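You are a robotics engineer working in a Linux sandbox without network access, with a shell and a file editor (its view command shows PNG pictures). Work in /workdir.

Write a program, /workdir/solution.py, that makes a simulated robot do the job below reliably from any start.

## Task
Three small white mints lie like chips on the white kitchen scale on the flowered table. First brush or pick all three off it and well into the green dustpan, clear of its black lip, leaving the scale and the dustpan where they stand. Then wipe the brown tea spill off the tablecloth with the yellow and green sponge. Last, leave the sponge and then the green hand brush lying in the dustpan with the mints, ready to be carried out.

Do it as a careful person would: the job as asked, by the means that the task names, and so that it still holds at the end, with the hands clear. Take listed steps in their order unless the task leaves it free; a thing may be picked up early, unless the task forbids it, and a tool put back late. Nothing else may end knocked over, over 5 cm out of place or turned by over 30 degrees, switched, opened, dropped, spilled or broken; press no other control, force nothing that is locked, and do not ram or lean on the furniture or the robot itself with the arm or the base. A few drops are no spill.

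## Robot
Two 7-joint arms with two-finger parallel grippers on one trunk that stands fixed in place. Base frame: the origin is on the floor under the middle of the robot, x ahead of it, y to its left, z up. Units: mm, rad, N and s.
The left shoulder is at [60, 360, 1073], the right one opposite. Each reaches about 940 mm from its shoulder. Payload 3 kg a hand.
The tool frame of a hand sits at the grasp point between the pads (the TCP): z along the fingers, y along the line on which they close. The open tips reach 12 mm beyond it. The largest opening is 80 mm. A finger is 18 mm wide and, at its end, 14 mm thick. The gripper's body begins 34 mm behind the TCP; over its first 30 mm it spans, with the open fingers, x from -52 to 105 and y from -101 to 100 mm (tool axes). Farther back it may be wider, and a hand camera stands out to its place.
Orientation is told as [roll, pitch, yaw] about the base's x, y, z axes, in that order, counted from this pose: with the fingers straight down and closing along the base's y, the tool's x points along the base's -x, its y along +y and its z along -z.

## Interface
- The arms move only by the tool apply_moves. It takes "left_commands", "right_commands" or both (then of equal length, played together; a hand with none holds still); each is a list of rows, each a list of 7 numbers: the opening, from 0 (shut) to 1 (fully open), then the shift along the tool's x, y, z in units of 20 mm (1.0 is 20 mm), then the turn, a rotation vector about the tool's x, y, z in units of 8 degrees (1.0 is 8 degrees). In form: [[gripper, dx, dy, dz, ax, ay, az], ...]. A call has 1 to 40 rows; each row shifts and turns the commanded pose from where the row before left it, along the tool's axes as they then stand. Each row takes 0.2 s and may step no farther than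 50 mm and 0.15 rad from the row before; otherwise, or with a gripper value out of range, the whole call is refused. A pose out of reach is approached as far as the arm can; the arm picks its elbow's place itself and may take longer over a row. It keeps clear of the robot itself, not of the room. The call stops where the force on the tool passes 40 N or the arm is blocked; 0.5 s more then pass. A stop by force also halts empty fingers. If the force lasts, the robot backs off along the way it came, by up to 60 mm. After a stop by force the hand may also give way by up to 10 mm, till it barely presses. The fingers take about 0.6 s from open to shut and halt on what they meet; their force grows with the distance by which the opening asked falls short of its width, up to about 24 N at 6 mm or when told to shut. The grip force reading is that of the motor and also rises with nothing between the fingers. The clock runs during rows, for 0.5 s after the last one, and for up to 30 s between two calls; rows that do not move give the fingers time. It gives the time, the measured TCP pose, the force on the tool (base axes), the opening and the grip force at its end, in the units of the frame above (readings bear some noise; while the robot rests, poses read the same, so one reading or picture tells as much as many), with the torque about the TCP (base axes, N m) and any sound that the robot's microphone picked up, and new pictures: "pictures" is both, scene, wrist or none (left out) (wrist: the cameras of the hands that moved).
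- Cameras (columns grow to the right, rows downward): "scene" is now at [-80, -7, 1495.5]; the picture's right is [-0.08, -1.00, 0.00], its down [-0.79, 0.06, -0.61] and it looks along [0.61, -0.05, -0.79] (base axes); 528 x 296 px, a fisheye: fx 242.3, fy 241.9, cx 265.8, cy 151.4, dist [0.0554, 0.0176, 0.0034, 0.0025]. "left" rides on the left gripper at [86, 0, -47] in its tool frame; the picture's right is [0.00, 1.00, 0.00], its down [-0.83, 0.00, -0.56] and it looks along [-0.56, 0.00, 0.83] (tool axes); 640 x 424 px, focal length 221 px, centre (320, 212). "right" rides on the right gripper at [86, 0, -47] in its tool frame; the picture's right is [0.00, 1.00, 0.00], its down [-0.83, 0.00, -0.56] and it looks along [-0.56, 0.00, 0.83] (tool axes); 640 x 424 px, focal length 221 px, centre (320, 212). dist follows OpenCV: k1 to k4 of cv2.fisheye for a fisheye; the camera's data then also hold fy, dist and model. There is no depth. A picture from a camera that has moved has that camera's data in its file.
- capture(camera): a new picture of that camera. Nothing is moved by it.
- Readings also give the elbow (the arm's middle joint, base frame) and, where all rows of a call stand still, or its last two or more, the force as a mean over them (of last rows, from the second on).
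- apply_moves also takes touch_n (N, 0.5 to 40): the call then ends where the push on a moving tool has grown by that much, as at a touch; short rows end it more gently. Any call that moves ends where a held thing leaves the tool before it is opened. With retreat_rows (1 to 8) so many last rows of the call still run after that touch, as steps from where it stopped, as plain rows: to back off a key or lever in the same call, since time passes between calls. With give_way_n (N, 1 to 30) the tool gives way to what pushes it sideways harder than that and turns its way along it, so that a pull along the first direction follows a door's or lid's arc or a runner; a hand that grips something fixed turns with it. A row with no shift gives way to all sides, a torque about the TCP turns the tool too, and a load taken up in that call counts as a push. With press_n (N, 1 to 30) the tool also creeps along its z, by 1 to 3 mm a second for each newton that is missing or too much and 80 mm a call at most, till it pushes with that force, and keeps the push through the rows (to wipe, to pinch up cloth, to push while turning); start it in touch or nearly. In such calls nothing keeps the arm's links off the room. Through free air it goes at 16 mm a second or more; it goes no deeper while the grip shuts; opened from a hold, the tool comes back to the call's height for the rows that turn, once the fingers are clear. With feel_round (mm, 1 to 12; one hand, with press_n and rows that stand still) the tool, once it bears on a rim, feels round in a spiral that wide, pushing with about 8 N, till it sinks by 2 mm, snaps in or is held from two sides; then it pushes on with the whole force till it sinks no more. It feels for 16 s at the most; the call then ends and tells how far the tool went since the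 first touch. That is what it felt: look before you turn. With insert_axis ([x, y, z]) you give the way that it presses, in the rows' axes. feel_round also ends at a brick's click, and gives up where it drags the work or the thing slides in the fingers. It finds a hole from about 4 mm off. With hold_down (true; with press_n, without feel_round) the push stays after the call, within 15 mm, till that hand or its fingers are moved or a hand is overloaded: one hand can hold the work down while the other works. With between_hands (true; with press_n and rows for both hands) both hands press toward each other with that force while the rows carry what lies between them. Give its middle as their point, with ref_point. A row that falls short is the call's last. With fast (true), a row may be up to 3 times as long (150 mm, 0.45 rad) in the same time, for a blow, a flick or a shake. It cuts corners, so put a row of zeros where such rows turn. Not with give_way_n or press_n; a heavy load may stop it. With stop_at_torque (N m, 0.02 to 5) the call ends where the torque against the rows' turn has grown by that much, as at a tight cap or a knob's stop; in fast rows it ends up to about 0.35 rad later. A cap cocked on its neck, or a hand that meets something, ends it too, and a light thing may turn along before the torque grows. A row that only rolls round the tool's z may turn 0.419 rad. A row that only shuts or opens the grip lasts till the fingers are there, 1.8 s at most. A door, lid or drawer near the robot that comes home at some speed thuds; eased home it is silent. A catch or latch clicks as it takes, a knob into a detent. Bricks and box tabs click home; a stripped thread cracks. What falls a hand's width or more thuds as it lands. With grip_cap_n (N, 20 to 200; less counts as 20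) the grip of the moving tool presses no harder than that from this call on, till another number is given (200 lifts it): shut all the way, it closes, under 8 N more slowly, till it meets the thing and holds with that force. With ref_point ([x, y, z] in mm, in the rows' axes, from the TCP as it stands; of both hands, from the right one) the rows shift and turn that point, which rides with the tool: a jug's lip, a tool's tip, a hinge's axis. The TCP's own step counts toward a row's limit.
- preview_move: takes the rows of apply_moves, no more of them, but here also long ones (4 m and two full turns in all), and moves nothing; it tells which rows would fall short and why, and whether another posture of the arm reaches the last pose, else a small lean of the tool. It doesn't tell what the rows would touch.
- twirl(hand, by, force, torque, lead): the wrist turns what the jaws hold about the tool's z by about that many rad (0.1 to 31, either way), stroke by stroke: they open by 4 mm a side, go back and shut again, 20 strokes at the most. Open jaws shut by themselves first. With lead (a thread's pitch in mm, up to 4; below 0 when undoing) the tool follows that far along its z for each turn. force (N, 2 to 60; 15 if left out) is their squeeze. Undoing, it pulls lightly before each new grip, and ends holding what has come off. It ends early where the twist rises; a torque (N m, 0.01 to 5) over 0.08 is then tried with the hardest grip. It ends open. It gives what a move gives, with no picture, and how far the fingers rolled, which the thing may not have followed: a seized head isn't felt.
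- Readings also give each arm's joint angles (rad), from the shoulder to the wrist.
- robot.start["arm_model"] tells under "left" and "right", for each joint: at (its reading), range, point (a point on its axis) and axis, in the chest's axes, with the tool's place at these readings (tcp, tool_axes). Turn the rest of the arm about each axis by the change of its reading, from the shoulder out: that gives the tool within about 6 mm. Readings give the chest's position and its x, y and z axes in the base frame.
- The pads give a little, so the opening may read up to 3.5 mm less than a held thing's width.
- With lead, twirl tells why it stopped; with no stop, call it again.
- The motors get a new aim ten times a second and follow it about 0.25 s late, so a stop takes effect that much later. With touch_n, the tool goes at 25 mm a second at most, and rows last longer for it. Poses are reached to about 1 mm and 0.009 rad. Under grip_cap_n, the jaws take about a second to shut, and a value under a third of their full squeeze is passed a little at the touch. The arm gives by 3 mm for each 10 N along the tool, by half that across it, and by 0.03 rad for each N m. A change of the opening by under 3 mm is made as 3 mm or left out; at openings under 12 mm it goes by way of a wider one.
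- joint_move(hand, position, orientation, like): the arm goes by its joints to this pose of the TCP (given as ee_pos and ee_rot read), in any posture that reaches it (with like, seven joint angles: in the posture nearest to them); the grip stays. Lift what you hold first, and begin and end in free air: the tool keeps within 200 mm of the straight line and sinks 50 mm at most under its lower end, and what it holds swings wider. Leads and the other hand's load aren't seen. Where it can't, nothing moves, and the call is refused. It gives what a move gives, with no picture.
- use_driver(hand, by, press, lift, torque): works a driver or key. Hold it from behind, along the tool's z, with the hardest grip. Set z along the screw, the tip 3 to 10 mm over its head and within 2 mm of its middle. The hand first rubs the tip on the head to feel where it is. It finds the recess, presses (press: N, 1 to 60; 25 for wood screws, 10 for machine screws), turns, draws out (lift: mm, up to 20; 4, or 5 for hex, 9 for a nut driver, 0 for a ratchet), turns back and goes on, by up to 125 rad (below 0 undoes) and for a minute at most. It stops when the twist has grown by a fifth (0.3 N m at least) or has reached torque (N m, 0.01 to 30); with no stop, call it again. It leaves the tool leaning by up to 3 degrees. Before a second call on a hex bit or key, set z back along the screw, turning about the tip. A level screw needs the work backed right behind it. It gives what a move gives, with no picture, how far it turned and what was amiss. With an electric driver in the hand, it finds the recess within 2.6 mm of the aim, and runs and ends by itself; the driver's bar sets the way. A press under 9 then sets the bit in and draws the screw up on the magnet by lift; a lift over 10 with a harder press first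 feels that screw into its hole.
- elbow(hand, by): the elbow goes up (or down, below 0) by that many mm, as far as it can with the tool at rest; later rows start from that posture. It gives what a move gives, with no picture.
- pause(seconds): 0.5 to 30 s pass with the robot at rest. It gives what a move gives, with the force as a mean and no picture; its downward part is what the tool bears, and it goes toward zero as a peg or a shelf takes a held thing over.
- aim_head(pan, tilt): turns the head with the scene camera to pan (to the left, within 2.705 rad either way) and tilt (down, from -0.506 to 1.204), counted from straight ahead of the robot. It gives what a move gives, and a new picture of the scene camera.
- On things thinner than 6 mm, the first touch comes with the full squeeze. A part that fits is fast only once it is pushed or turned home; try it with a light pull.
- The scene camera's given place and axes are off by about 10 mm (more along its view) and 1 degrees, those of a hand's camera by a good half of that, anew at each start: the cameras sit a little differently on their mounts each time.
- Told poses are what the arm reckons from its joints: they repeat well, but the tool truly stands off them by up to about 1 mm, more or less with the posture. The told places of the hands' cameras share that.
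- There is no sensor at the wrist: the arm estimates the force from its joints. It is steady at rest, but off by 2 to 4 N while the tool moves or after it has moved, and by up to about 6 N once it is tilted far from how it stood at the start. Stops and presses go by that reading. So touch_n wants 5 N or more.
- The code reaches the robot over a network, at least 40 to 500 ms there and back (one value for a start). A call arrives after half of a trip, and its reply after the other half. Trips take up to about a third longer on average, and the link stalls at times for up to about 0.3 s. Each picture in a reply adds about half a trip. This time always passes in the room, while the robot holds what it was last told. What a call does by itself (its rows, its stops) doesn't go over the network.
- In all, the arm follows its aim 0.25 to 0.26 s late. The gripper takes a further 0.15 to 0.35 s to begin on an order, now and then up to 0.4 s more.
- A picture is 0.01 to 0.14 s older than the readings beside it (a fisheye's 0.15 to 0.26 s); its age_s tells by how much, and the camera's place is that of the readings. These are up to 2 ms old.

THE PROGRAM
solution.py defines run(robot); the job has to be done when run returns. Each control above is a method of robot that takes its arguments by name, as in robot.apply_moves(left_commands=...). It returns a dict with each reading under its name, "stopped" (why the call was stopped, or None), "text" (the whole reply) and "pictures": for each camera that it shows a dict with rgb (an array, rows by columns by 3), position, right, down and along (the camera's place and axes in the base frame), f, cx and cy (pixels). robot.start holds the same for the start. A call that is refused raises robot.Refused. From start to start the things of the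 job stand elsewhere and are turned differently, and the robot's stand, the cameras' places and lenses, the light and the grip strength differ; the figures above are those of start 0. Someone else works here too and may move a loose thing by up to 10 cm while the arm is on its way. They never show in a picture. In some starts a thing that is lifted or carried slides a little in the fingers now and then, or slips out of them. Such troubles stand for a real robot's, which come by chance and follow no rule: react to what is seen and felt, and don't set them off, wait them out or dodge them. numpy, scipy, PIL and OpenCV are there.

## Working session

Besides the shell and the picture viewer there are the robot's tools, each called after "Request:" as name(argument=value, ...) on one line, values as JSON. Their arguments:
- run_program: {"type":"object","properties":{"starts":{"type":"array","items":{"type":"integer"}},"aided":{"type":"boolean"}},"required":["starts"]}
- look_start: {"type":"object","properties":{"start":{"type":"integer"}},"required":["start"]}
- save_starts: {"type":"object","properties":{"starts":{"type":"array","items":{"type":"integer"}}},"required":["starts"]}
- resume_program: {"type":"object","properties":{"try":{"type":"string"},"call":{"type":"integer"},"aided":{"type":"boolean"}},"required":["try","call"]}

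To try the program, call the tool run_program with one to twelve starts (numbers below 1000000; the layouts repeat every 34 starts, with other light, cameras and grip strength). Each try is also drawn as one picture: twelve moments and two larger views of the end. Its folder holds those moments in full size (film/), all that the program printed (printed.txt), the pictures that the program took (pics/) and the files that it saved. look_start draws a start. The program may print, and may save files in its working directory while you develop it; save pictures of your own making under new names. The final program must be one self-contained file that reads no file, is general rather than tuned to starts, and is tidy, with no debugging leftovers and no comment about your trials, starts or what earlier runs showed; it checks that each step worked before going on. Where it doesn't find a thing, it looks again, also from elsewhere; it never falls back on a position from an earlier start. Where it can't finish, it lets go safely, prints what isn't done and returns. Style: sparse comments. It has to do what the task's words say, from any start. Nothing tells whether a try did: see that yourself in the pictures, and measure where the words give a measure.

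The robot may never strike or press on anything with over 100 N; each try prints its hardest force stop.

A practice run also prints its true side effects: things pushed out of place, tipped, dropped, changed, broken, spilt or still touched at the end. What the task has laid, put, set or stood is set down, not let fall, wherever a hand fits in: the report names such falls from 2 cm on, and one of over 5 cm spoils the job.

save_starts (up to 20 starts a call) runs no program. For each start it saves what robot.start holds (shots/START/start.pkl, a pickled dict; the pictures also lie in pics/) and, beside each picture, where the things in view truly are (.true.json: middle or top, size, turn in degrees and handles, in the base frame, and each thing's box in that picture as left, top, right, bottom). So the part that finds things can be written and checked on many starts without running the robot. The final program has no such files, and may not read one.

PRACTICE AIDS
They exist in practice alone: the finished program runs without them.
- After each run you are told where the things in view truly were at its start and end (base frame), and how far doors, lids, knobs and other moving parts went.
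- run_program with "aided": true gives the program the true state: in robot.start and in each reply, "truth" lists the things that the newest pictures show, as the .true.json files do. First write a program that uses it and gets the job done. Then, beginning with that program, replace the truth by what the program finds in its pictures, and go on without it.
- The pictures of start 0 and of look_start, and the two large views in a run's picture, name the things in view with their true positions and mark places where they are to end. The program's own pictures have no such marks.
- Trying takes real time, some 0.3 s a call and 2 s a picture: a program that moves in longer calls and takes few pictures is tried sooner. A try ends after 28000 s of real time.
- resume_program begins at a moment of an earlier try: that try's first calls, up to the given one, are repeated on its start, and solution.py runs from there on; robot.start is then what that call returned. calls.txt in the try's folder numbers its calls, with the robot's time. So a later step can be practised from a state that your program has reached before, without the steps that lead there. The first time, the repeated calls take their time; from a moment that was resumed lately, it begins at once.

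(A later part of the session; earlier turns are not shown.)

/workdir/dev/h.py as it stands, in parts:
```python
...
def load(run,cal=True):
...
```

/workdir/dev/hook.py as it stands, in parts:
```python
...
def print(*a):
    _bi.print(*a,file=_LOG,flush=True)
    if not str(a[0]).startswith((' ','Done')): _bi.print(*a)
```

```bash
cd /workdir && grep -n "dustpa" runs/020_start83/log.txt | sed "s/.*look \([0-9]*\).*('dustpa', \(\[[^]]*\], [0-9.]*\).*/\1 \2/" | awk '{k=$2$3$5; if(k!=p) print; p=k}' | head; n=$(grep -n "Setback: a mint lies" runs/020_start83/log.txt | head -1 | cut -d: -f1); sed -n "$((n-10)),${n}p" runs/020_start83/log.txt | cut -c1-200
```

```text
0 [550.0, 192.0, 782.0], 90.0
22: * fit ('dustpan', [550.1, 149.6, 750.2], np.float64(90.3), np.float64(0.88)) [2.1s]
8 [550.0, 192.0, 782.0], 90.0
512:Stopped, as a mint cannot be found or reached. Not done: putting the mints in the dustpan; wiping up the tea; leaving the sponge in the dustpan; leaving the brush in the dustpan.
  look 12 [('mint', [522.0, -268.0, 771.0], -175.0, 0), ('dustpa', [550.0, 192.0, 782.0], 90.0, 0), ('mint', [509.0, -110.0, 753.0], -38.0, 0), ('mint', [473.0, -246.0, 771.0], 95.0, 0), ('sponge', [5
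    89.4 r 18 rows  -> (483 -0 920.4) yaw 108 pitch 8 gap 25.9 gf 0.1 F [1.7, -1.8, -0.3] elb 1356 [4s]
  look 13 [('mint', [522.0, -268.0, 771.0], -175.0, 0), ('dustpa', [550.0, 192.0, 782.0], 90.0, 0), ('mint', [509.0, -110.0, 753.0], -38.0, 0), ('mint', [473.0, -246.0, 771.0], 95.0, 0), ('sponge', [5
    93.5 r 16 rows  -> (436 -38 920.7) yaw 198 pitch 20 gap 25.9 gf 0.1 F [0.9, -1.6, -0.7] elb 1387 [4s]
  look 14 [('mint', [522.0, -268.0, 771.0], -175.0, 0), ('dustpa', [550.0, 192.0, 782.0], 90.0, 0), ('mint', [509.0, -110.0, 753.0], -38.0, 0), ('mint', [473.0, -246.0, 771.0], 95.0, 0), ('sponge', [5
 * find_mints [([509.8, -108.3, 750.2], 1.667), ([507.8, -93.1, 782.2], 1.331)] [0.3s]
 * choose right None [0.1s]
 * choose right None [0.1s]
 * choose left None [0.1s]
 * choose left None [0.1s]
Setback: a mint lies where the hands cannot get at it
```

View /workdir/runs/020_start83/film.png

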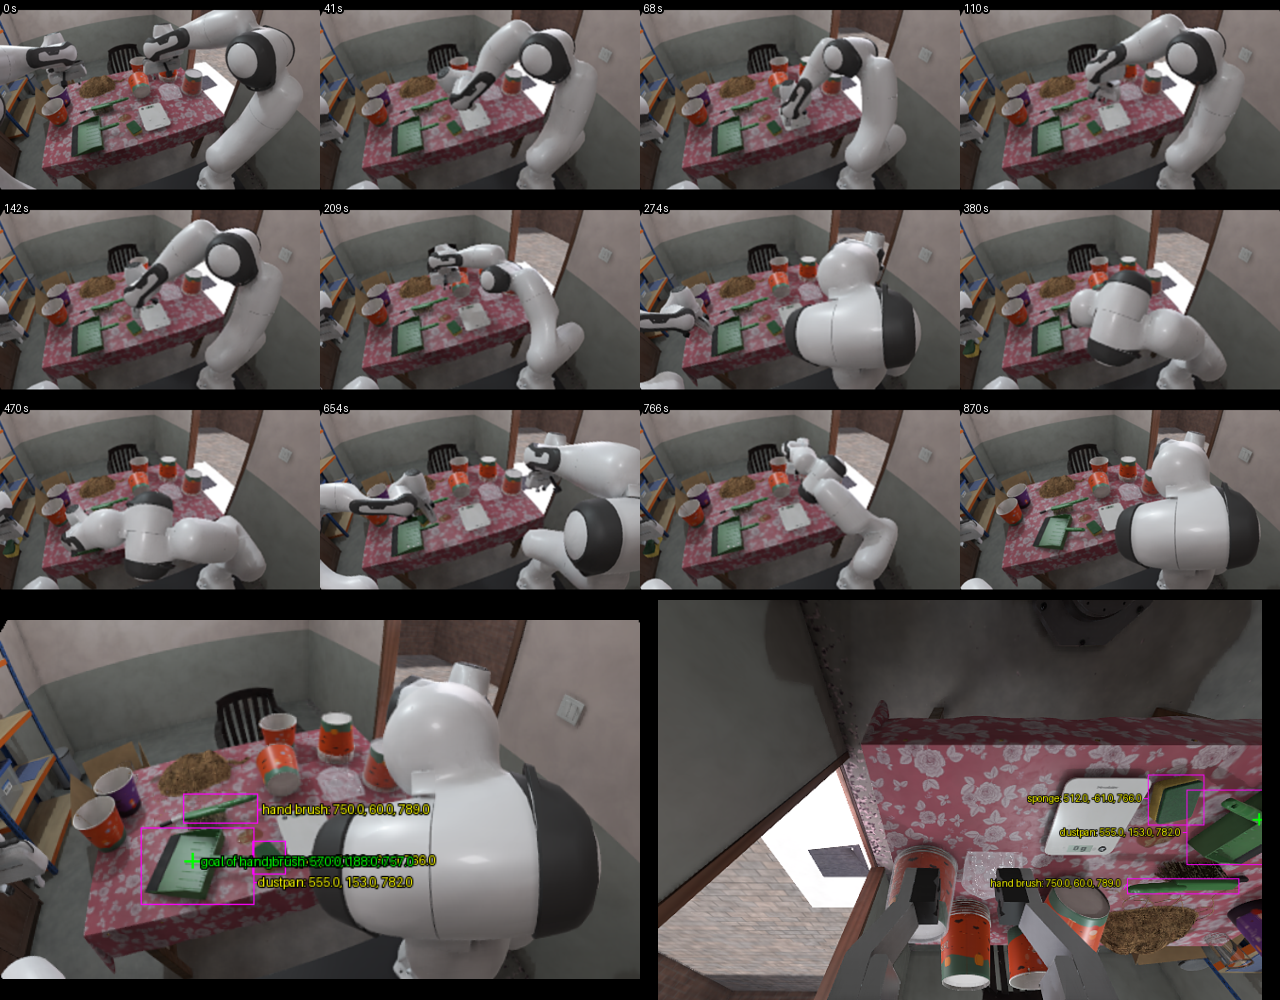

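```bash
cd /workdir && grep -E "^ +[0-9.]+ [rl] |look|Setback|INJECT" runs/020_start83/log.txt | sed "s/look \([0-9]*\).*('dustpa', \(\[[^]]*\], [0-9.]*\).*/L\1 \2/; s/ gap.* F / /; s/\[[0-9]*s\]//; s/ rows //" | grep -v "look\|L[0-9]* \[550.0, 192.0, 782.0\], 90.0" | awk '$1>160 && $1<275 || /^  L/ {print}' | cut -c1-110 | head -40; python - <<'E'
import pickle
S=pickle.load(open('/workdir/runs/020_start83/views.pkl','rb')); p=None
for i,d in enumerate(S):
    for t in d['truth'] or []:
        if t['name']=='dustpan' and (t['centre'],t['yaw'])!=p: p=(t['centre'],t['yaw']); print(i,p)
E
```

```text
   163.9 r 15 -> (350 -500 1079.3) yaw -0 pitch 0 [0.4, -2.1, -1.5] elb 1359 
   167.0 l 12 -> (565 286 919.9) yaw 68 pitch 14 [-0.2, -0.4, 0.8] elb 1372 
   172.0 l 20 -> (549 250 920.6) yaw -53 pitch 0 [0.5, -0.6, 0.5] elb 1379 
   175.4 l 12 -> (526 192 920.5) yaw -113 pitch 22 [0.9, 1.1, -1.4] elb 1378 
   180.8 l 21 -> (348 500 1079.3) yaw 0 pitch 0 [0.6, -0.1, 0.8] elb 1358 
   184.6 r 15 -> (567 -88 919.9) yaw -8 pitch 24 [0.8, -0.8, 0.2] elb 1318 
   189.2 r 18 -> (495 -58 920.9) yaw 103 pitch 8 [0.4, -2.1, -0.6] elb 1367 
   193.2 r 15 -> (445 -91 920.1) yaw 192 pitch 20 [0.1, -1.3, -1.3] elb 1391 
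   197.2 r 14 -> (479 -221 920.2) yaw 111 pitch 22 [2.0, -0.4, -1.3] elb 1391 
   201.6 r 17 -> (579 -265 919.7) yaw 11 pitch 28 [-1.4, 0.3, 0.2] elb 1328 
   205.4 r 14 -> (514 -316 921.0) yaw -70 pitch 14 [1.1, -1.8, -0.9] elb 1388 
   208.8 r 11 -> (734 -84 919.7) yaw -8 pitch 16 [-1.2, -2.2, 0.4] elb 1186 
   212.4 r 13 -> (690 -81 920.1) yaw 64 pitch -0 [1.3, -1.4, 0.2] elb 1277 
   217.4 r 20 -> (634 -83 920.6) yaw 184 pitch 20 [1.1, -2.8, -0.2] elb 1319 
   224.9 r 31 -> (350 -499 1081.4) yaw -0 pitch 0 [1.6, -0.7, -0.6] elb 1344 
   228.2 l 13 -> (525 151 919.4) yaw 51 pitch 14 [0.0, 0.6, -0.3] elb 1367 
   232.0 l 14 -> (571 82 920.6) yaw -28 pitch 28 [-0.7, 1.1, -1.1] elb 1261 
   235.5 l 13 -> (497 100 920.2) yaw -98 pitch 8 [-0.3, -0.5, -0.1] elb 1335 
   240.6 l 19 -> (352 501 1078.8) yaw -0 pitch 0 [1.5, 0.5, 0.5] elb 1255 
   243.8 r 13 -> (690 -279 921.3) yaw 47 pitch -0 [1.6, -1.0, 1.0] elb 1304 
   247.2 r 12 -> (672 -220 920.6) yaw 107 pitch 22 [1.8, -1.8, -1.4] elb 1302 
   250.4 r 11 -> (635 -267 920.3) yaw 167 pitch 20 [1.5, -2.7, -0.5] elb 1337 
   257.5 r 29 -> (350 -500 1080.1) yaw 0 pitch 0 [1.2, -0.9, -1.1] elb 1313 
   261.6 l 16 -> (744 134 919.3) yaw 15 pitch 20 [-0.4, -0.2, 0.5] elb 1159 
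   264.2 l 8 -> (730 106 920.7) yaw -21 pitch 15 [-0.8, 0.4, 0.7] elb 1176 
   267.8 l 13 -> (690 99 919.4) yaw -91 pitch 8 [0.5, 0.3, -1.1] elb 1228 
   270.8 l 9 -> (483 261 919.8) yaw -105 pitch 22 [1.1, -0.3, -0.5] elb 1358 
   274.2 l 12 -> (501 322 920.5) yaw -45 pitch 0 [-0.7, 0.6, 0.8] elb 1348 
0 ([550.0, 192.0, 782.0], 90.0)
```

```bash
cd /workdir && grep -E "^ +[0-9.]+ [rl] |Setback|INJECT" runs/020_start83/log.txt | sed "s/ gap.* F / /; s/\[[0-9]*s\]//; s/ rows //; s/\[[^]]*\] elb/elb/" | awk '($1>275 && $1<400 && $2=="r") || /STOP/ && !/touch/' | cut -c1-150 | head -50; grep -n "look" runs/020_start83/log.txt | grep -c "\[\]"; grep -n "look" runs/020_start83/log.txt | grep  "\[\]" | head -2; tail -3 runs/020_start83/calls.txt | cut -c1-300
```

```text
   323.5 r 14 -> (578 -122 920.9) yaw -11 pitch 24 elb 1254 
   327.2 r 14 -> (509 -111 920.6) yaw 69 pitch -0 elb 1338 
   332.2 r 20 -> (454 -118 920.1) yaw 189 pitch 20 elb 1389 
   337.1 r 17 -> (509 -104 861.0) yaw 90 pitch 0 elb 1325 
   338.6 r 4 -> (509 -104 803.1) yaw 90 pitch -0 elb 1293 
   341.6 r 10{'touch_n': 8.0} -> (509 -105 774.6) yaw 90 pitch -0 elb 1276 
   344.5 r 11{'touch_n': 6.0} -> (509 -104 762.2) yaw 90 pitch 0 elb 1267 
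   345.8 r 3 -> (509 -104 762.2) yaw 90 pitch 0 elb 1267 
   348.3 r 1{'grip_cap_n': 20.0} -> (509 -104 762.3) yaw 90 pitch 0 elb 1267 
   350.1 r 4 -> (509 -104 786.9) yaw 90 pitch 0 elb 1282 
   351.6 r 4 -> (485 -14 787.0) yaw 93 pitch 0 elb 1270 
   352.9 r 3 -> (484 -13 787.1) yaw 93 pitch 0 elb 1270 
   354.8 r 1 -> (484 -13 787.1) yaw 93 pitch 0 elb 1270 
   356.4 r 5 -> (484 -13 787.2) yaw 93 pitch 0 elb 1270 
   357.9 r 1{'grip_cap_n': 20.0} -> (484 -13 787.1) yaw 93 pitch 0 elb 1270 
   360.0 r 7 -> (485 -14 846.8) yaw 93 pitch 0 elb 1303 
   361.3 r 3 -> (485 -14 860.1) yaw 93 pitch 0 elb 1310 
   363.0 r 5 -> (477 3 920.5) yaw 109 pitch 8 elb 1327 
   366.6 r 13 -> (547 32 920.6) yaw 39 pitch 28 elb 1204 
   370.4 r 14 -> (514 -43 920.3) yaw -41 pitch 14 elb 1270 
   375.8 r 19 -> (504 -84 860.1) yaw 77 pitch -0 elb 1304 
   377.3 r 4 -> (504 -85 803.1) yaw 77 pitch -0 elb 1274 
   380.2 r 10{'touch_n': 8.0} -> (504 -84 774.5) yaw 77 pitch -0 elb 1256 
   383.1 r 11{'touch_n': 6.0} -> (504 -85 762.4) yaw 77 pitch -0 elb 1249 
   384.5 r 3 -> (503 -85 762.5) yaw 77 pitch 0 elb 1249 
   386.8 r 1{'grip_cap_n': 20.0} -> (503 -85 762.4) yaw 77 pitch 0 elb 1249 
   388.6 r 4 -> (504 -85 787.0) yaw 77 pitch 0 elb 1264 
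   390.7 r 7 -> (478 10 787.1) yaw 88 pitch -0 elb 1251 
   392.8 r 7 -> (477 108 786.9) yaw 92 pitch -0 elb 1219 
   394.3 r 4 -> (478 110 815.0) yaw 92 pitch -0 elb 1234 
   396.2 r 5 -> (476 181 814.9) yaw 95 pitch 0 elb 1200 
   397.7 r 4 -> (476 181 782.7) yaw 95 pitch 0 elb 1182 
0
418 862.3 s apply_moves
419 864.4 s apply_moves
420 869.5 s apply_moves
```

```bash
cd /workdir && tail -42 runs/020_start83/log.txt | sed "s/\[[0-9]*s\]//; s/ rows //" | cut -c1-150; grep -n "find_mints" runs/020_start83/log.txt | tail -28 | cut -c1-200 | awk 'length>40'
```

```text
   796.9 l 9 -> (351 502 920.1) yaw -0 pitch -0 gap 41.4 gf 5.7 F [-0.1, 0.0, 1.2] elb 1147 
   801.2 l 18 -> (562 197 919.9) yaw 51 pitch 14 gap 41.4 gf 6.8 F [-0.1, -0.4, 0.8] elb 1197 
  look 132 [('dustpa', [550.0, 192.0, 782.0], 90.0, 0), ('mint', [476.0, 180.0, 756.0], -20.0, 0), ('mint', [459.0, 210.0, 757.0], -156.0, 0), ('spong
   805.0 l 14 -> (628 52 920.3) yaw -28 pitch 28 gap 41.4 gf 5.9 F [-0.8, 0.5, -0.7] elb 1145 
  look 133 [('dustpa', [550.0, 192.0, 782.0], 90.0, 0), ('mint', [476.0, 180.0, 756.0], -20.0, 0), ('mint', [459.0, 210.0, 757.0], -156.0, 0), ('spong
   808.5 l 13 -> (489 43 920.9) yaw -98 pitch 8 gap 41.4 gf 5.6 F [0.6, 0.9, 1.6] elb 1162 
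  look 134 [('dustpa', [550.0, 192.0, 782.0], 90.0, 0), ('mint', [476.0, 180.0, 756.0], -20.0, 0), ('sponge', [490.0, 52.0, 908.0], None, None), ('han
 * find_mints [] [0.2s]
   812.1 l 12 -> (718 72 920.6) yaw -61 pitch 0 gap 41.4 gf 6.1 F [-0.1, -0.3, 1.0] elb 1133 
  look 135 [('dustpa', [550.0, 192.0, 782.0], 90.0, 0), ('sponge', [715.0, 78.0, 907.0], None, None), ('hand b', [750.0, 60.0, 789.0], 90.0, 0)]
   815.5 l 12 -> (627 15 920.5) yaw -120 pitch 22 gap 41.4 gf 5.7 F [0.3, -0.1, 1.1] elb 1168 
  look 136 [('mint', [470.0, 245.0, 757.0], -159.0, 0), ('dustpa', [550.0, 192.0, 782.0], 90.0, 0), ('mint', [476.0, 180.0, 756.0], -20.0, 0), ('mint'
   818.7 l 11 -> (574 122 920.3) yaw -181 pitch 20 gap 41.4 gf 6.7 F [1.1, -0.3, 1.4] elb 1167 
  look 137 [('mint', [470.0, 245.0, 757.0], -159.0, 0), ('dustpa', [550.0, 192.0, 782.0], 90.0, 0), ('sponge', [585.0, 122.0, 909.0], None, None), ('h
 * find_mints [] [0.2s]
   823.5 l 18 -> (521 244 920.1) yaw -75 pitch 8 gap 41.4 gf 5.9 F [0.0, 0.7, 0.8] elb 1190 
  look 138 [('dustpa', [550.0, 192.0, 782.0], 90.0, 0), ('sponge', [519.0, 253.0, 907.0], None, None), ('hand b', [750.0, 60.0, 789.0], 90.0, 0)]
   827.1 l 13 -> (644 308 920.3) yaw -5 pitch 28 gap 41.4 gf 6.3 F [-0.4, -0.7, 1.3] elb 1184 
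  look 139 [('mint', [470.0, 245.0, 757.0], -159.0, 0), ('dustpa', [550.0, 192.0, 782.0], 90.0, 0), ('mint', [476.0, 180.0, 756.0], -20.0, 0), ('mint'
   829.7 l 8 -> (606 395 919.7) yaw 35 pitch 24 gap 41.4 gf 6.1 F [-0.5, -1.8, 0.2] elb 1200 
  look 140 [('mint', [470.0, 245.0, 757.0], -159.0, 0), ('dustpa', [550.0, 192.0, 782.0], 90.0, 0), ('sponge', [597.0, 389.0, 910.0], None, None), ('h
 * find_mints [] [0.2s]
   832.6 l 9 -> (713 415 919.9) yaw 77 pitch 14 gap 41.4 gf 5.9 F [0.6, -0.7, 1.5] elb 1203 
  look 141 [('dustpa', [550.0, 192.0, 782.0], 90.0, 0), ('sponge', [711.0, 406.0, 908.0], None, None), ('hand b', [750.0, 60.0, 789.0], 90.0, 0)]
   837.6 l 20 -> (731 282 920.4) yaw -44 pitch -0 gap 41.4 gf 5.3 F [0.2, 0.4, 2.2] elb 1179 
  look 142 [('dustpa', [550.0, 192.0, 782.0], 90.0, 0), ('sponge', [726.0, 287.0, 906.0], None, None), ('hand b', [750.0, 60.0, 789.0], 90.0, 0)]
   841.0 l 12 -> (661 201 920.8) yaw -104 pitch 22 gap 41.4 gf 6.3 F [0.5, -0.1, 0.8] elb 1213 
  look 143 [('mint', [470.0, 245.0, 757.0], -159.0, 0), ('dustpa', [550.0, 192.0, 782.0], 90.0, 0), ('mint', [476.0, 180.0, 756.0], -20.0, 0), ('mint'
 * find_mints [] [0.2s]
Stopped, as a mint cannot be found or reached. Not done: putting the mints in the dustpan; wiping up the tea; leaving the sponge in the dustpan; leavi
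   843.4 l 6 -> (660 202 830.3) yaw -104 pitch 22 gap 41.4 gf 6.3 F [0.0, 0.1, 2.7] elb 1172 
   845.5 l 7 -> (624 134 830.9) yaw -72 pitch 16 gap 41.4 gf 5.7 F [-1.0, -0.3, 0.4] elb 1160 
   846.8 l 3 -> (624 134 847.4) yaw -72 pitch 16 gap 41.4 gf 6.4 F [0.1, 1.1, -0.1] elb 1166 
   850.3 l 14 -> (533 -30 848.4) yaw 4 pitch 3 gap 41.4 gf 6.8 F [0.8, 1.2, 2.0] elb 1172 
   851.6 l 3 -> (534 -30 834.4) yaw 4 pitch 2 gap 41.4 gf 6.3 F [0.5, -1.0, 1.1] elb 1167 
   852.9 l 3 -> (532 -34 833.4) yaw 7 pitch 2 gap 41.4 gf 6.2 F [0.2, -0.8, 1.1] elb 1168 
   854.2 l 3 -> (531 -35 817.9) yaw 7 pitch 2 gap 41.4 gf 6.0 F [0.8, -1.3, 3.1] elb 1158 
   855.7 l 4 -> (518 -59 818.1) yaw 18 pitch 0 gap 41.4 gf 5.7 F [-0.4, -2.7, 3.0] elb 1165 
   861.0 l 24{'touch_n': 8.0} -> (518 -59 778.1) yaw 18 pitch 0 gap 41.8 gf 6.7 F [-0.4, -1.4, 4.1] STOP stopped in row 23 (left hand): the force on t
   862.3 l 1{'grip_cap_n': 20.0} -> (518 -59 777.3) yaw 18 pitch 0 gap 73.6 gf 0.5 F [-0.6, -1.5, 3.0] elb 1145 
   864.4 l 7 -> (518 -59 836.8) yaw 18 pitch 0 gap 73.6 gf 0.0 F [1.5, -0.6, 0.9] elb 1175 
   869.5 l 22 -> (350 502 1075.7) yaw 0 pitch 0 gap 73.6 gf 0.1 F [1.3, -2.2, 1.0] elb 1162 
212: * find_mints [([509.1, -108.7, 750.2], 1.667)] [0.2s]
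240: * find_mints [([503.9, -84.7, 750.2], 1.667)] [0.2s]
289: * find_mints [([474.2, -215.8, 768.2], 2.732), ([521.7, -265.4, 768.2], 2.666)] [0.2s]
```

```bash
cd /workdir && grep "find_mints\|Setback" runs/020_start43/log.txt | cut -c1-170 | awk 'length>26' | tail -42 | grep -v Setback | head -24; grep -B6 "did not get down" runs/020_start84/log.txt | cut -c1-170;  grep -B8 "missed the mint" runs/020_start81/log.txt | cut -c1-250; grep -B3 "passed its limit" runs/020_start43/log.txt | cut -c1-170
```

```text
 * find_mints [([515.3, 86.3, 749.7], 1.667), ([527.9, 132.0, 752.7], 1.667)] [0.2s]
 * find_mints [([514.8, 86.5, 749.7], 1.667), ([527.7, 131.5, 752.7], 1.667)] [0.2s]
 * find_mints [([514.9, 86.1, 749.7], 1.667), ([527.5, 131.8, 752.7], 1.667)] [0.2s]
 * find_mints [([515.1, 86.4, 749.7], 1.667), ([527.8, 132.0, 752.7], 1.667)] [0.2s]
 * find_mints [([539.2, -244.3, 767.7], 2.708)] [0.3s]
 * find_mints [([527.7, 132.7, 752.7], 1.667)] [0.2s]
 * find_mints [([527.7, 131.5, 752.7], 1.667), ([515.1, 85.9, 749.7], 1.665)] [0.3s]
 * find_mints [([537.1, -244.5, 767.7], 2.522)] [0.3s]
 * find_mints [([539.3, -244.7, 767.7], 2.183)] [0.3s]
 * find_mints [([514.8, 86.0, 749.7], 1.667), ([527.7, 131.4, 752.7], 1.667)] [0.2s]
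 * find_mints [([514.6, 86.2, 749.7], 1.667), ([527.4, 131.6, 752.7], 1.667)] [0.2s]
 * find_mints [([515.1, 86.6, 749.7], 1.667), ([527.8, 131.9, 752.7], 1.667)] [0.2s]
 * find_mints [([527.7, 131.8, 752.7], 1.667), ([514.9, 86.2, 749.7], 1.666)] [0.2s]
 * find_mints [([527.8, 132.0, 752.7], 1.667), ([515.2, 86.2, 749.7], 1.666)] [0.2s]
 * find_mints [([538.6, -244.6, 767.7], 2.476)] [0.3s]
 * find_mints [([527.2, 132.4, 752.7], 1.667)] [0.2s]
 * find_mints [([527.6, 131.6, 752.7], 1.667), ([515.1, 86.1, 749.7], 1.667)] [0.2s]
 * find_mints [([537.3, -244.6, 767.7], 1.737)] [0.3s]
 * find_mints [([539.4, -244.6, 767.7], 2.395)] [0.2s]
 * find_mints [([527.7, 131.6, 752.7], 1.664), ([515.0, 85.9, 749.7], 1.66)] [0.2s]
 * find_mints [([527.6, 131.4, 752.7], 1.667), ([514.6, 86.4, 749.7], 1.667)] [0.2s]
 * find_mints [([527.8, 131.8, 752.7], 1.667), ([514.0, 86.2, 749.7], 1.644)] [0.3s]
 * find_mints [([514.4, 85.7, 749.7], 1.667), ([527.4, 131.2, 752.7], 1.667)] [0.2s]
 * find_mints [([515.1, 86.3, 749.7], 1.667), ([527.8, 131.7, 752.7], 1.667)] [0.2s]
   953.0 l 5 rows  -> (424 -77 971.0) yaw -13 pitch 9 gap 80.1 gf 0.0 F [1.6, -1.2, 0.0] elb 1359 [1s]
   953.9 l 6 rows  -> (424 -77 971.0) yaw -13 pitch 9 gap 80.1 gf 0.0 F [1.7, -1.1, -0.1] elb 1359 [1s]
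  look 164 [('mint', [428.0, 132.0, 756.0], 156.0, 0), ('dustpa', [500.0, 142.0, 782.0], 90.0, 0), ('mint', [411.0, 161.0, 757.0], 121.0, 0), ('mint', [425.0, 79.0, 753.0
 * still_there True [0.0s]
   956.1 l 49 rows {'touch_n': 8.0} -> (424 -77 971.0) yaw -13 pitch 9 gap 80.1 gf 0.0 F [1.6, -1.1, -0.1] elb 1359 [2s]
   985.8 l 134 rows {'touch_n': 6.0} -> (424 -77 968.4) yaw -13 pitch 9 gap 80.1 gf 0.1 F [0.5, -0.7, 1.4] elb 1358 [27s]
Setback: the left hand did not get down
    52.7 r 3 rows  -> (545 -135 821.7) yaw 70 pitch 0 gap 36.3 gf 0.0 F [1.1, -0.3, 0.0] elb 1328 [2s]
  look 11 [('mint', [530.0, -201.0, 771.0], -131.0, 0), ('dustpa', [550.0, 192.0, 782.0], 90.0, 0), ('mint', [543.0, -286.0, 771.0], -69.0, 0), ('mint', [578.0, -193.0, 771.0], 50.0, 0), ('sponge', [532.0, -51.0, 766.0], None, None), ('hand b', [733.
 * mint_gone False [0.0s]
    55.4 r 10 rows {'touch_n': 8.0} -> (545 -136 792.1) yaw 70 pitch -0 gap 36.3 gf 0.0 F [0.4, -0.6, 0.6] elb 1313 [2s]
    58.2 r 11 rows {'touch_n': 6.0} -> (546 -137 780.2) yaw 70 pitch -0 gap 36.3 gf 0.1 F [1.7, 1.6, 1.3] elb 1306 [4s]
    59.3 r 3 rows  -> (546 -137 780.3) yaw 70 pitch -0 gap 36.3 gf 0.0 F [1.6, 1.9, -0.5] elb 1306 [3s]
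    61.5 r 1 rows {'grip_cap_n': 20.0} -> (546 -137 780.3) yaw 70 pitch -0 gap 0.0 gf 3.6 F [1.6, 1.7, -0.6] elb 1306 [4s]
    62.6 r 1 rows {'grip_cap_n': 20.0} -> (546 -137 780.3) yaw 70 pitch -0 gap 36.0 gf 0.0 F [1.5, 1.3, -0.7] elb 1306 [2s]
Setback: the fingers missed the mint
   181.3 r 10 rows {'touch_n': 8.0} -> (658 -211 791.9) yaw 43 pitch 0 gap 36.0 gf 0.0 F [0.2, 1.5, 1.3] elb 1274 [2s]
   184.2 r 11 rows {'touch_n': 6.0} -> (658 -211 780.9) yaw 43 pitch 0 gap 35.6 gf 0.1 F [-2.4, 1.1, 4.6] elb 1267 [4s]
   185.4 r 3 rows  -> (658 -211 780.9) yaw 43 pitch 0 gap 35.8 gf 0.0 F [-1.9, 1.5, 3.1] elb 1267 [3s]
   187.4 r 1 rows {'grip_cap_n': 20.0} -> (658 -211 781.1) yaw 43 pitch 0 gap 10.6 gf 16.4 F [-0.1, 1.0, 0.2] STOP stopped in row 1 (right hand): the force on the tool pa
```

```bash
cd /workdir && grep -B34 "did not get down" runs/020_start84/log.txt | grep -v look | sed "s/ gap.* F / /; s/\[[0-9]*s\]//; s/ rows //; s/\[[^]]*\] elb/elb/" | cut -c1-150; head -5 runs/020_start84/calls.txt; ls runs/020_start84 runs/020_start84/film
```

```text
   914.1 r 14 -> (703 -105 920.6) yaw 22 pitch 23 elb 1118 
   917.7 r 13 -> (640 -107 920.4) yaw 92 pitch 8 elb 1130 
 * find_mints [] [0.2s]
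   921.0 r 10 -> (451 -331 920.9) yaw 45 pitch 0 elb 1143 
   924.5 r 12 -> (435 -269 920.1) yaw 105 pitch 22 elb 1120 
   927.7 r 11 -> (397 -314 920.0) yaw 164 pitch 20 elb 1177 
 * find_mints [] [0.2s]
   932.3 r 16 -> (647 -308 920.3) yaw 73 pitch 8 elb 1152 
   935.9 r 13 -> (721 -325 920.3) yaw 3 pitch 28 elb 1124 
   938.6 r 8 -> (695 -370 920.6) yaw -37 pitch 24 elb 1146 
 * find_mints [] [0.2s]
   942.6 r 14 -> (350 -500 1079.2) yaw -0 pitch 0 elb 1195 
   946.7 l 17 -> (432 -80 972.0) yaw 27 pitch 14 elb 1355 
   949.9 l 20 -> (424 -77 971.1) yaw -13 pitch 9 elb 1359 
   951.2 l 23 -> (424 -77 971.0) yaw -13 pitch 9 elb 1359 
 * fit ('sponge', [403.2, -94.3, 750.4], np.float64(166.9), np.float64(0.88)) [0.0s]
 * choose left ('(403 -94 776.4) yaw -13 pitch 0', 'room 10.0 slack 79') [0.0s]
   953.0 l 5 -> (424 -77 971.0) yaw -13 pitch 9 elb 1359 
   953.9 l 6 -> (424 -77 971.0) yaw -13 pitch 9 elb 1359 
 * still_there True [0.0s]
   956.1 l 49{'touch_n': 8.0} -> (424 -77 971.0) yaw -13 pitch 9 elb 1359 
   985.8 l 134{'touch_n': 6.0} -> (424 -77 968.4) yaw -13 pitch 9 elb 1358 
Setback: the left hand did not get down
1 2.6 s apply_moves
2 5.6 s apply_moves
3 5.8 s capture
4 9.5 s apply_moves
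5 9.7 s capture
runs/020_start84:
calls.txt
film
film.png
log.txt
pics
printed.txt
solution.py
views.pkl

runs/020_start84/film:
00_0s.png
01_56s.png
02_95s.png
03_153s.png
04_220s.png
05_356s.png
06_494s.png
07_720s.png
08_844s.png
09_1042s.png
10_1220s.png
11_1484s.png
```

View /workdir/runs/020_start84/film.png

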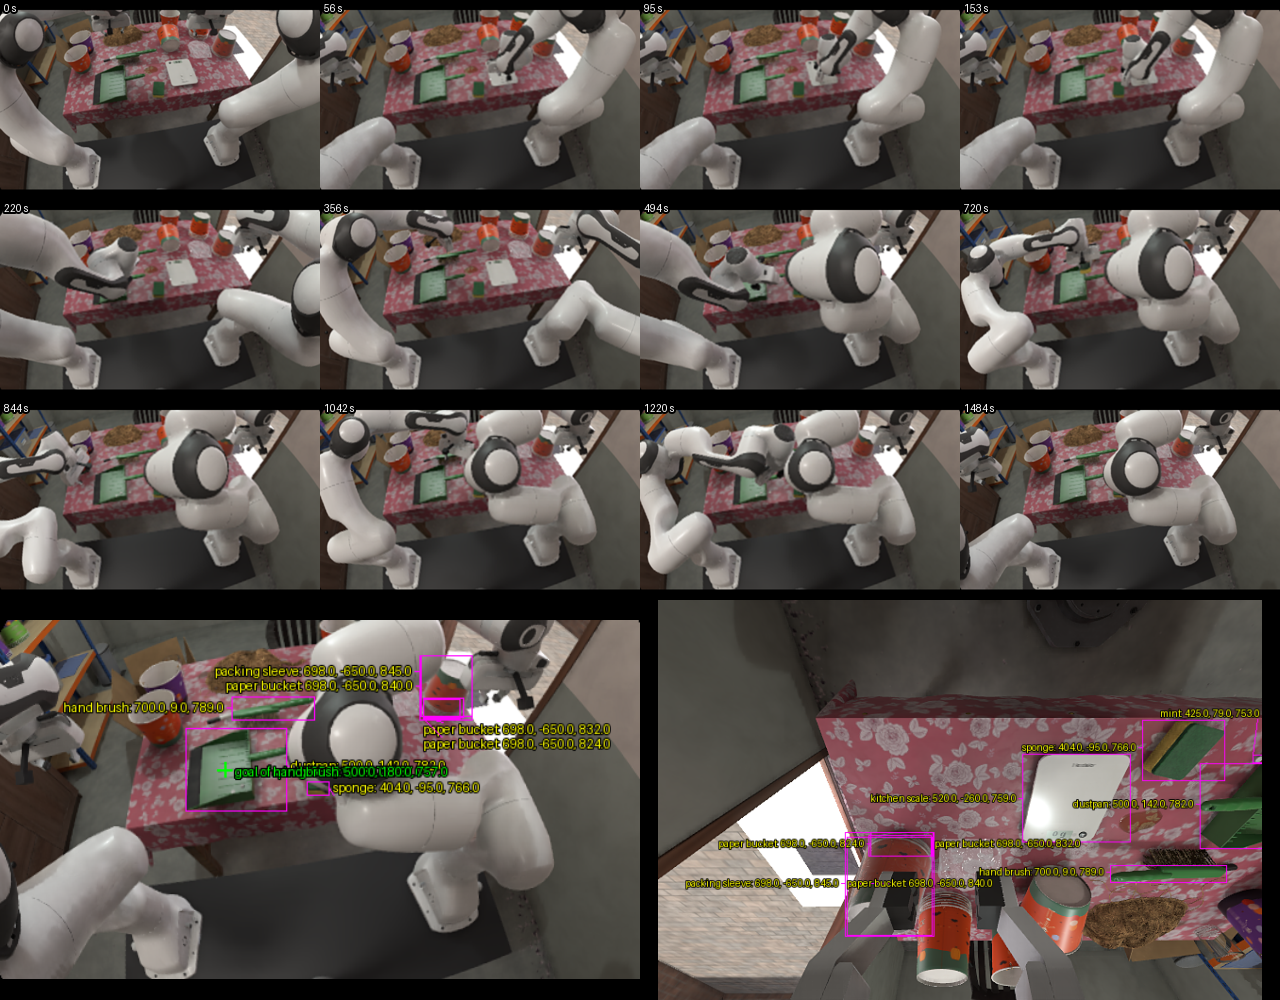

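```bash
cd /workdir && for f in runs/015*/log.txt runs/020_start{53,85,86}/log.txt; do echo $(echo $f | cut -c6-16) $(grep -E "\(3[45][0-9] -?(49|50)[0-9] 10[78]" $f | sed 's/^ *[0-9.]* \([rl]\).*elb \([0-9]*\).*/\1\2/'); done; python - <<'E'
import pickle
s=pickle.load(open('/workdir/shots/0/start.pkl','rb')); print({k:v for k,v in s.items() if 'elbow' in k or 'joint' in k}); print(s['arm_model']['right'])
E
```

```text
015_start35 r1356 l1363 r1338 l1357
015_start41 r1358 l1361 r1356 l1350
015_start42 r1356 l1362 r1347 l1248
015_start43 r1357 l1361 r1355 l1341 r1361 l1337 r1341
015_start44 r1357 l1362 r1358 l1358
015_start45 r1355 l1362 r1340 l1362
015_start46 r1357 l1363 r1351 l1351 r1362 l1360
015_start47 r1357 l1362 r1335 l1352
015_start48 r1358 l1363 r1343 l1358
015_start49 r1357 l1361 r1348 l1241
015_start50 r1360 l1362 r1362 l1353
015_start51 r1358 l1362 r1353 l1251
020_start53 r1358 l1362 r1363 l1360 r1361 l1352
020_start85 r1357 l1362 r1362 l1358 r1358 l1256
020_start86 r1358 l1362 r1361 l1361 r1363 l1253
{'left_joint angles': [0.384, -0.044, 0.115, 2.138, 0.005, 1.045, 0.497], 'left_elbow': [119.9, 325.8, 1391.9], 'right_joint angles': [0.045, -0.532, 0.079, 2.674, 0.047, 0.998, 0.087], 'right_elbow': [-29.9, -357.9, 1387.0]}
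{'at': [0.04555, -0.53215, 0.07837, 2.67437, 0.04712, 0.99833, 0.08709], 'range': [[-2.86234, 2.86234], [-1.72788, 1.72788], [-2.86234, 2.86234], [0.10472, 3.03687], [-2.86234, 2.86234], [-0.57596, 3.12414], [-3.64774, 2.07694]], 'point': [[60.0, -360.0, 0.0], [60.0, -360.0, 0.0], [-100.2, -367.3, 272.3], [-29.7, -357.6, 314.0], [336.0, -321.6, 175.4], [336.0, -321.6, 175.4], [423.7, -313.9, 68.4]], 'axis': [[0.0, 0.0, 1.0], [-0.0455, 0.999, 0.0], [-0.5069, -0.0231, 0.8617], [-0.1128, 0.9928, -0.0397], [0.8375, 0.0735, -0.5414], [-0.0874, 0.9962, -0.0001], [0.0004, 0.0, -1.0]], 'slides': [False, False, False, False, False, False, False], 'tcp': [423.8, -313.9, -31.6], 'tool_axes': [[-1.0, -0.0004, -0.0004], [-0.0004, 1.0, 0.0], [0.0004, 0.0, -1.0]]}
```

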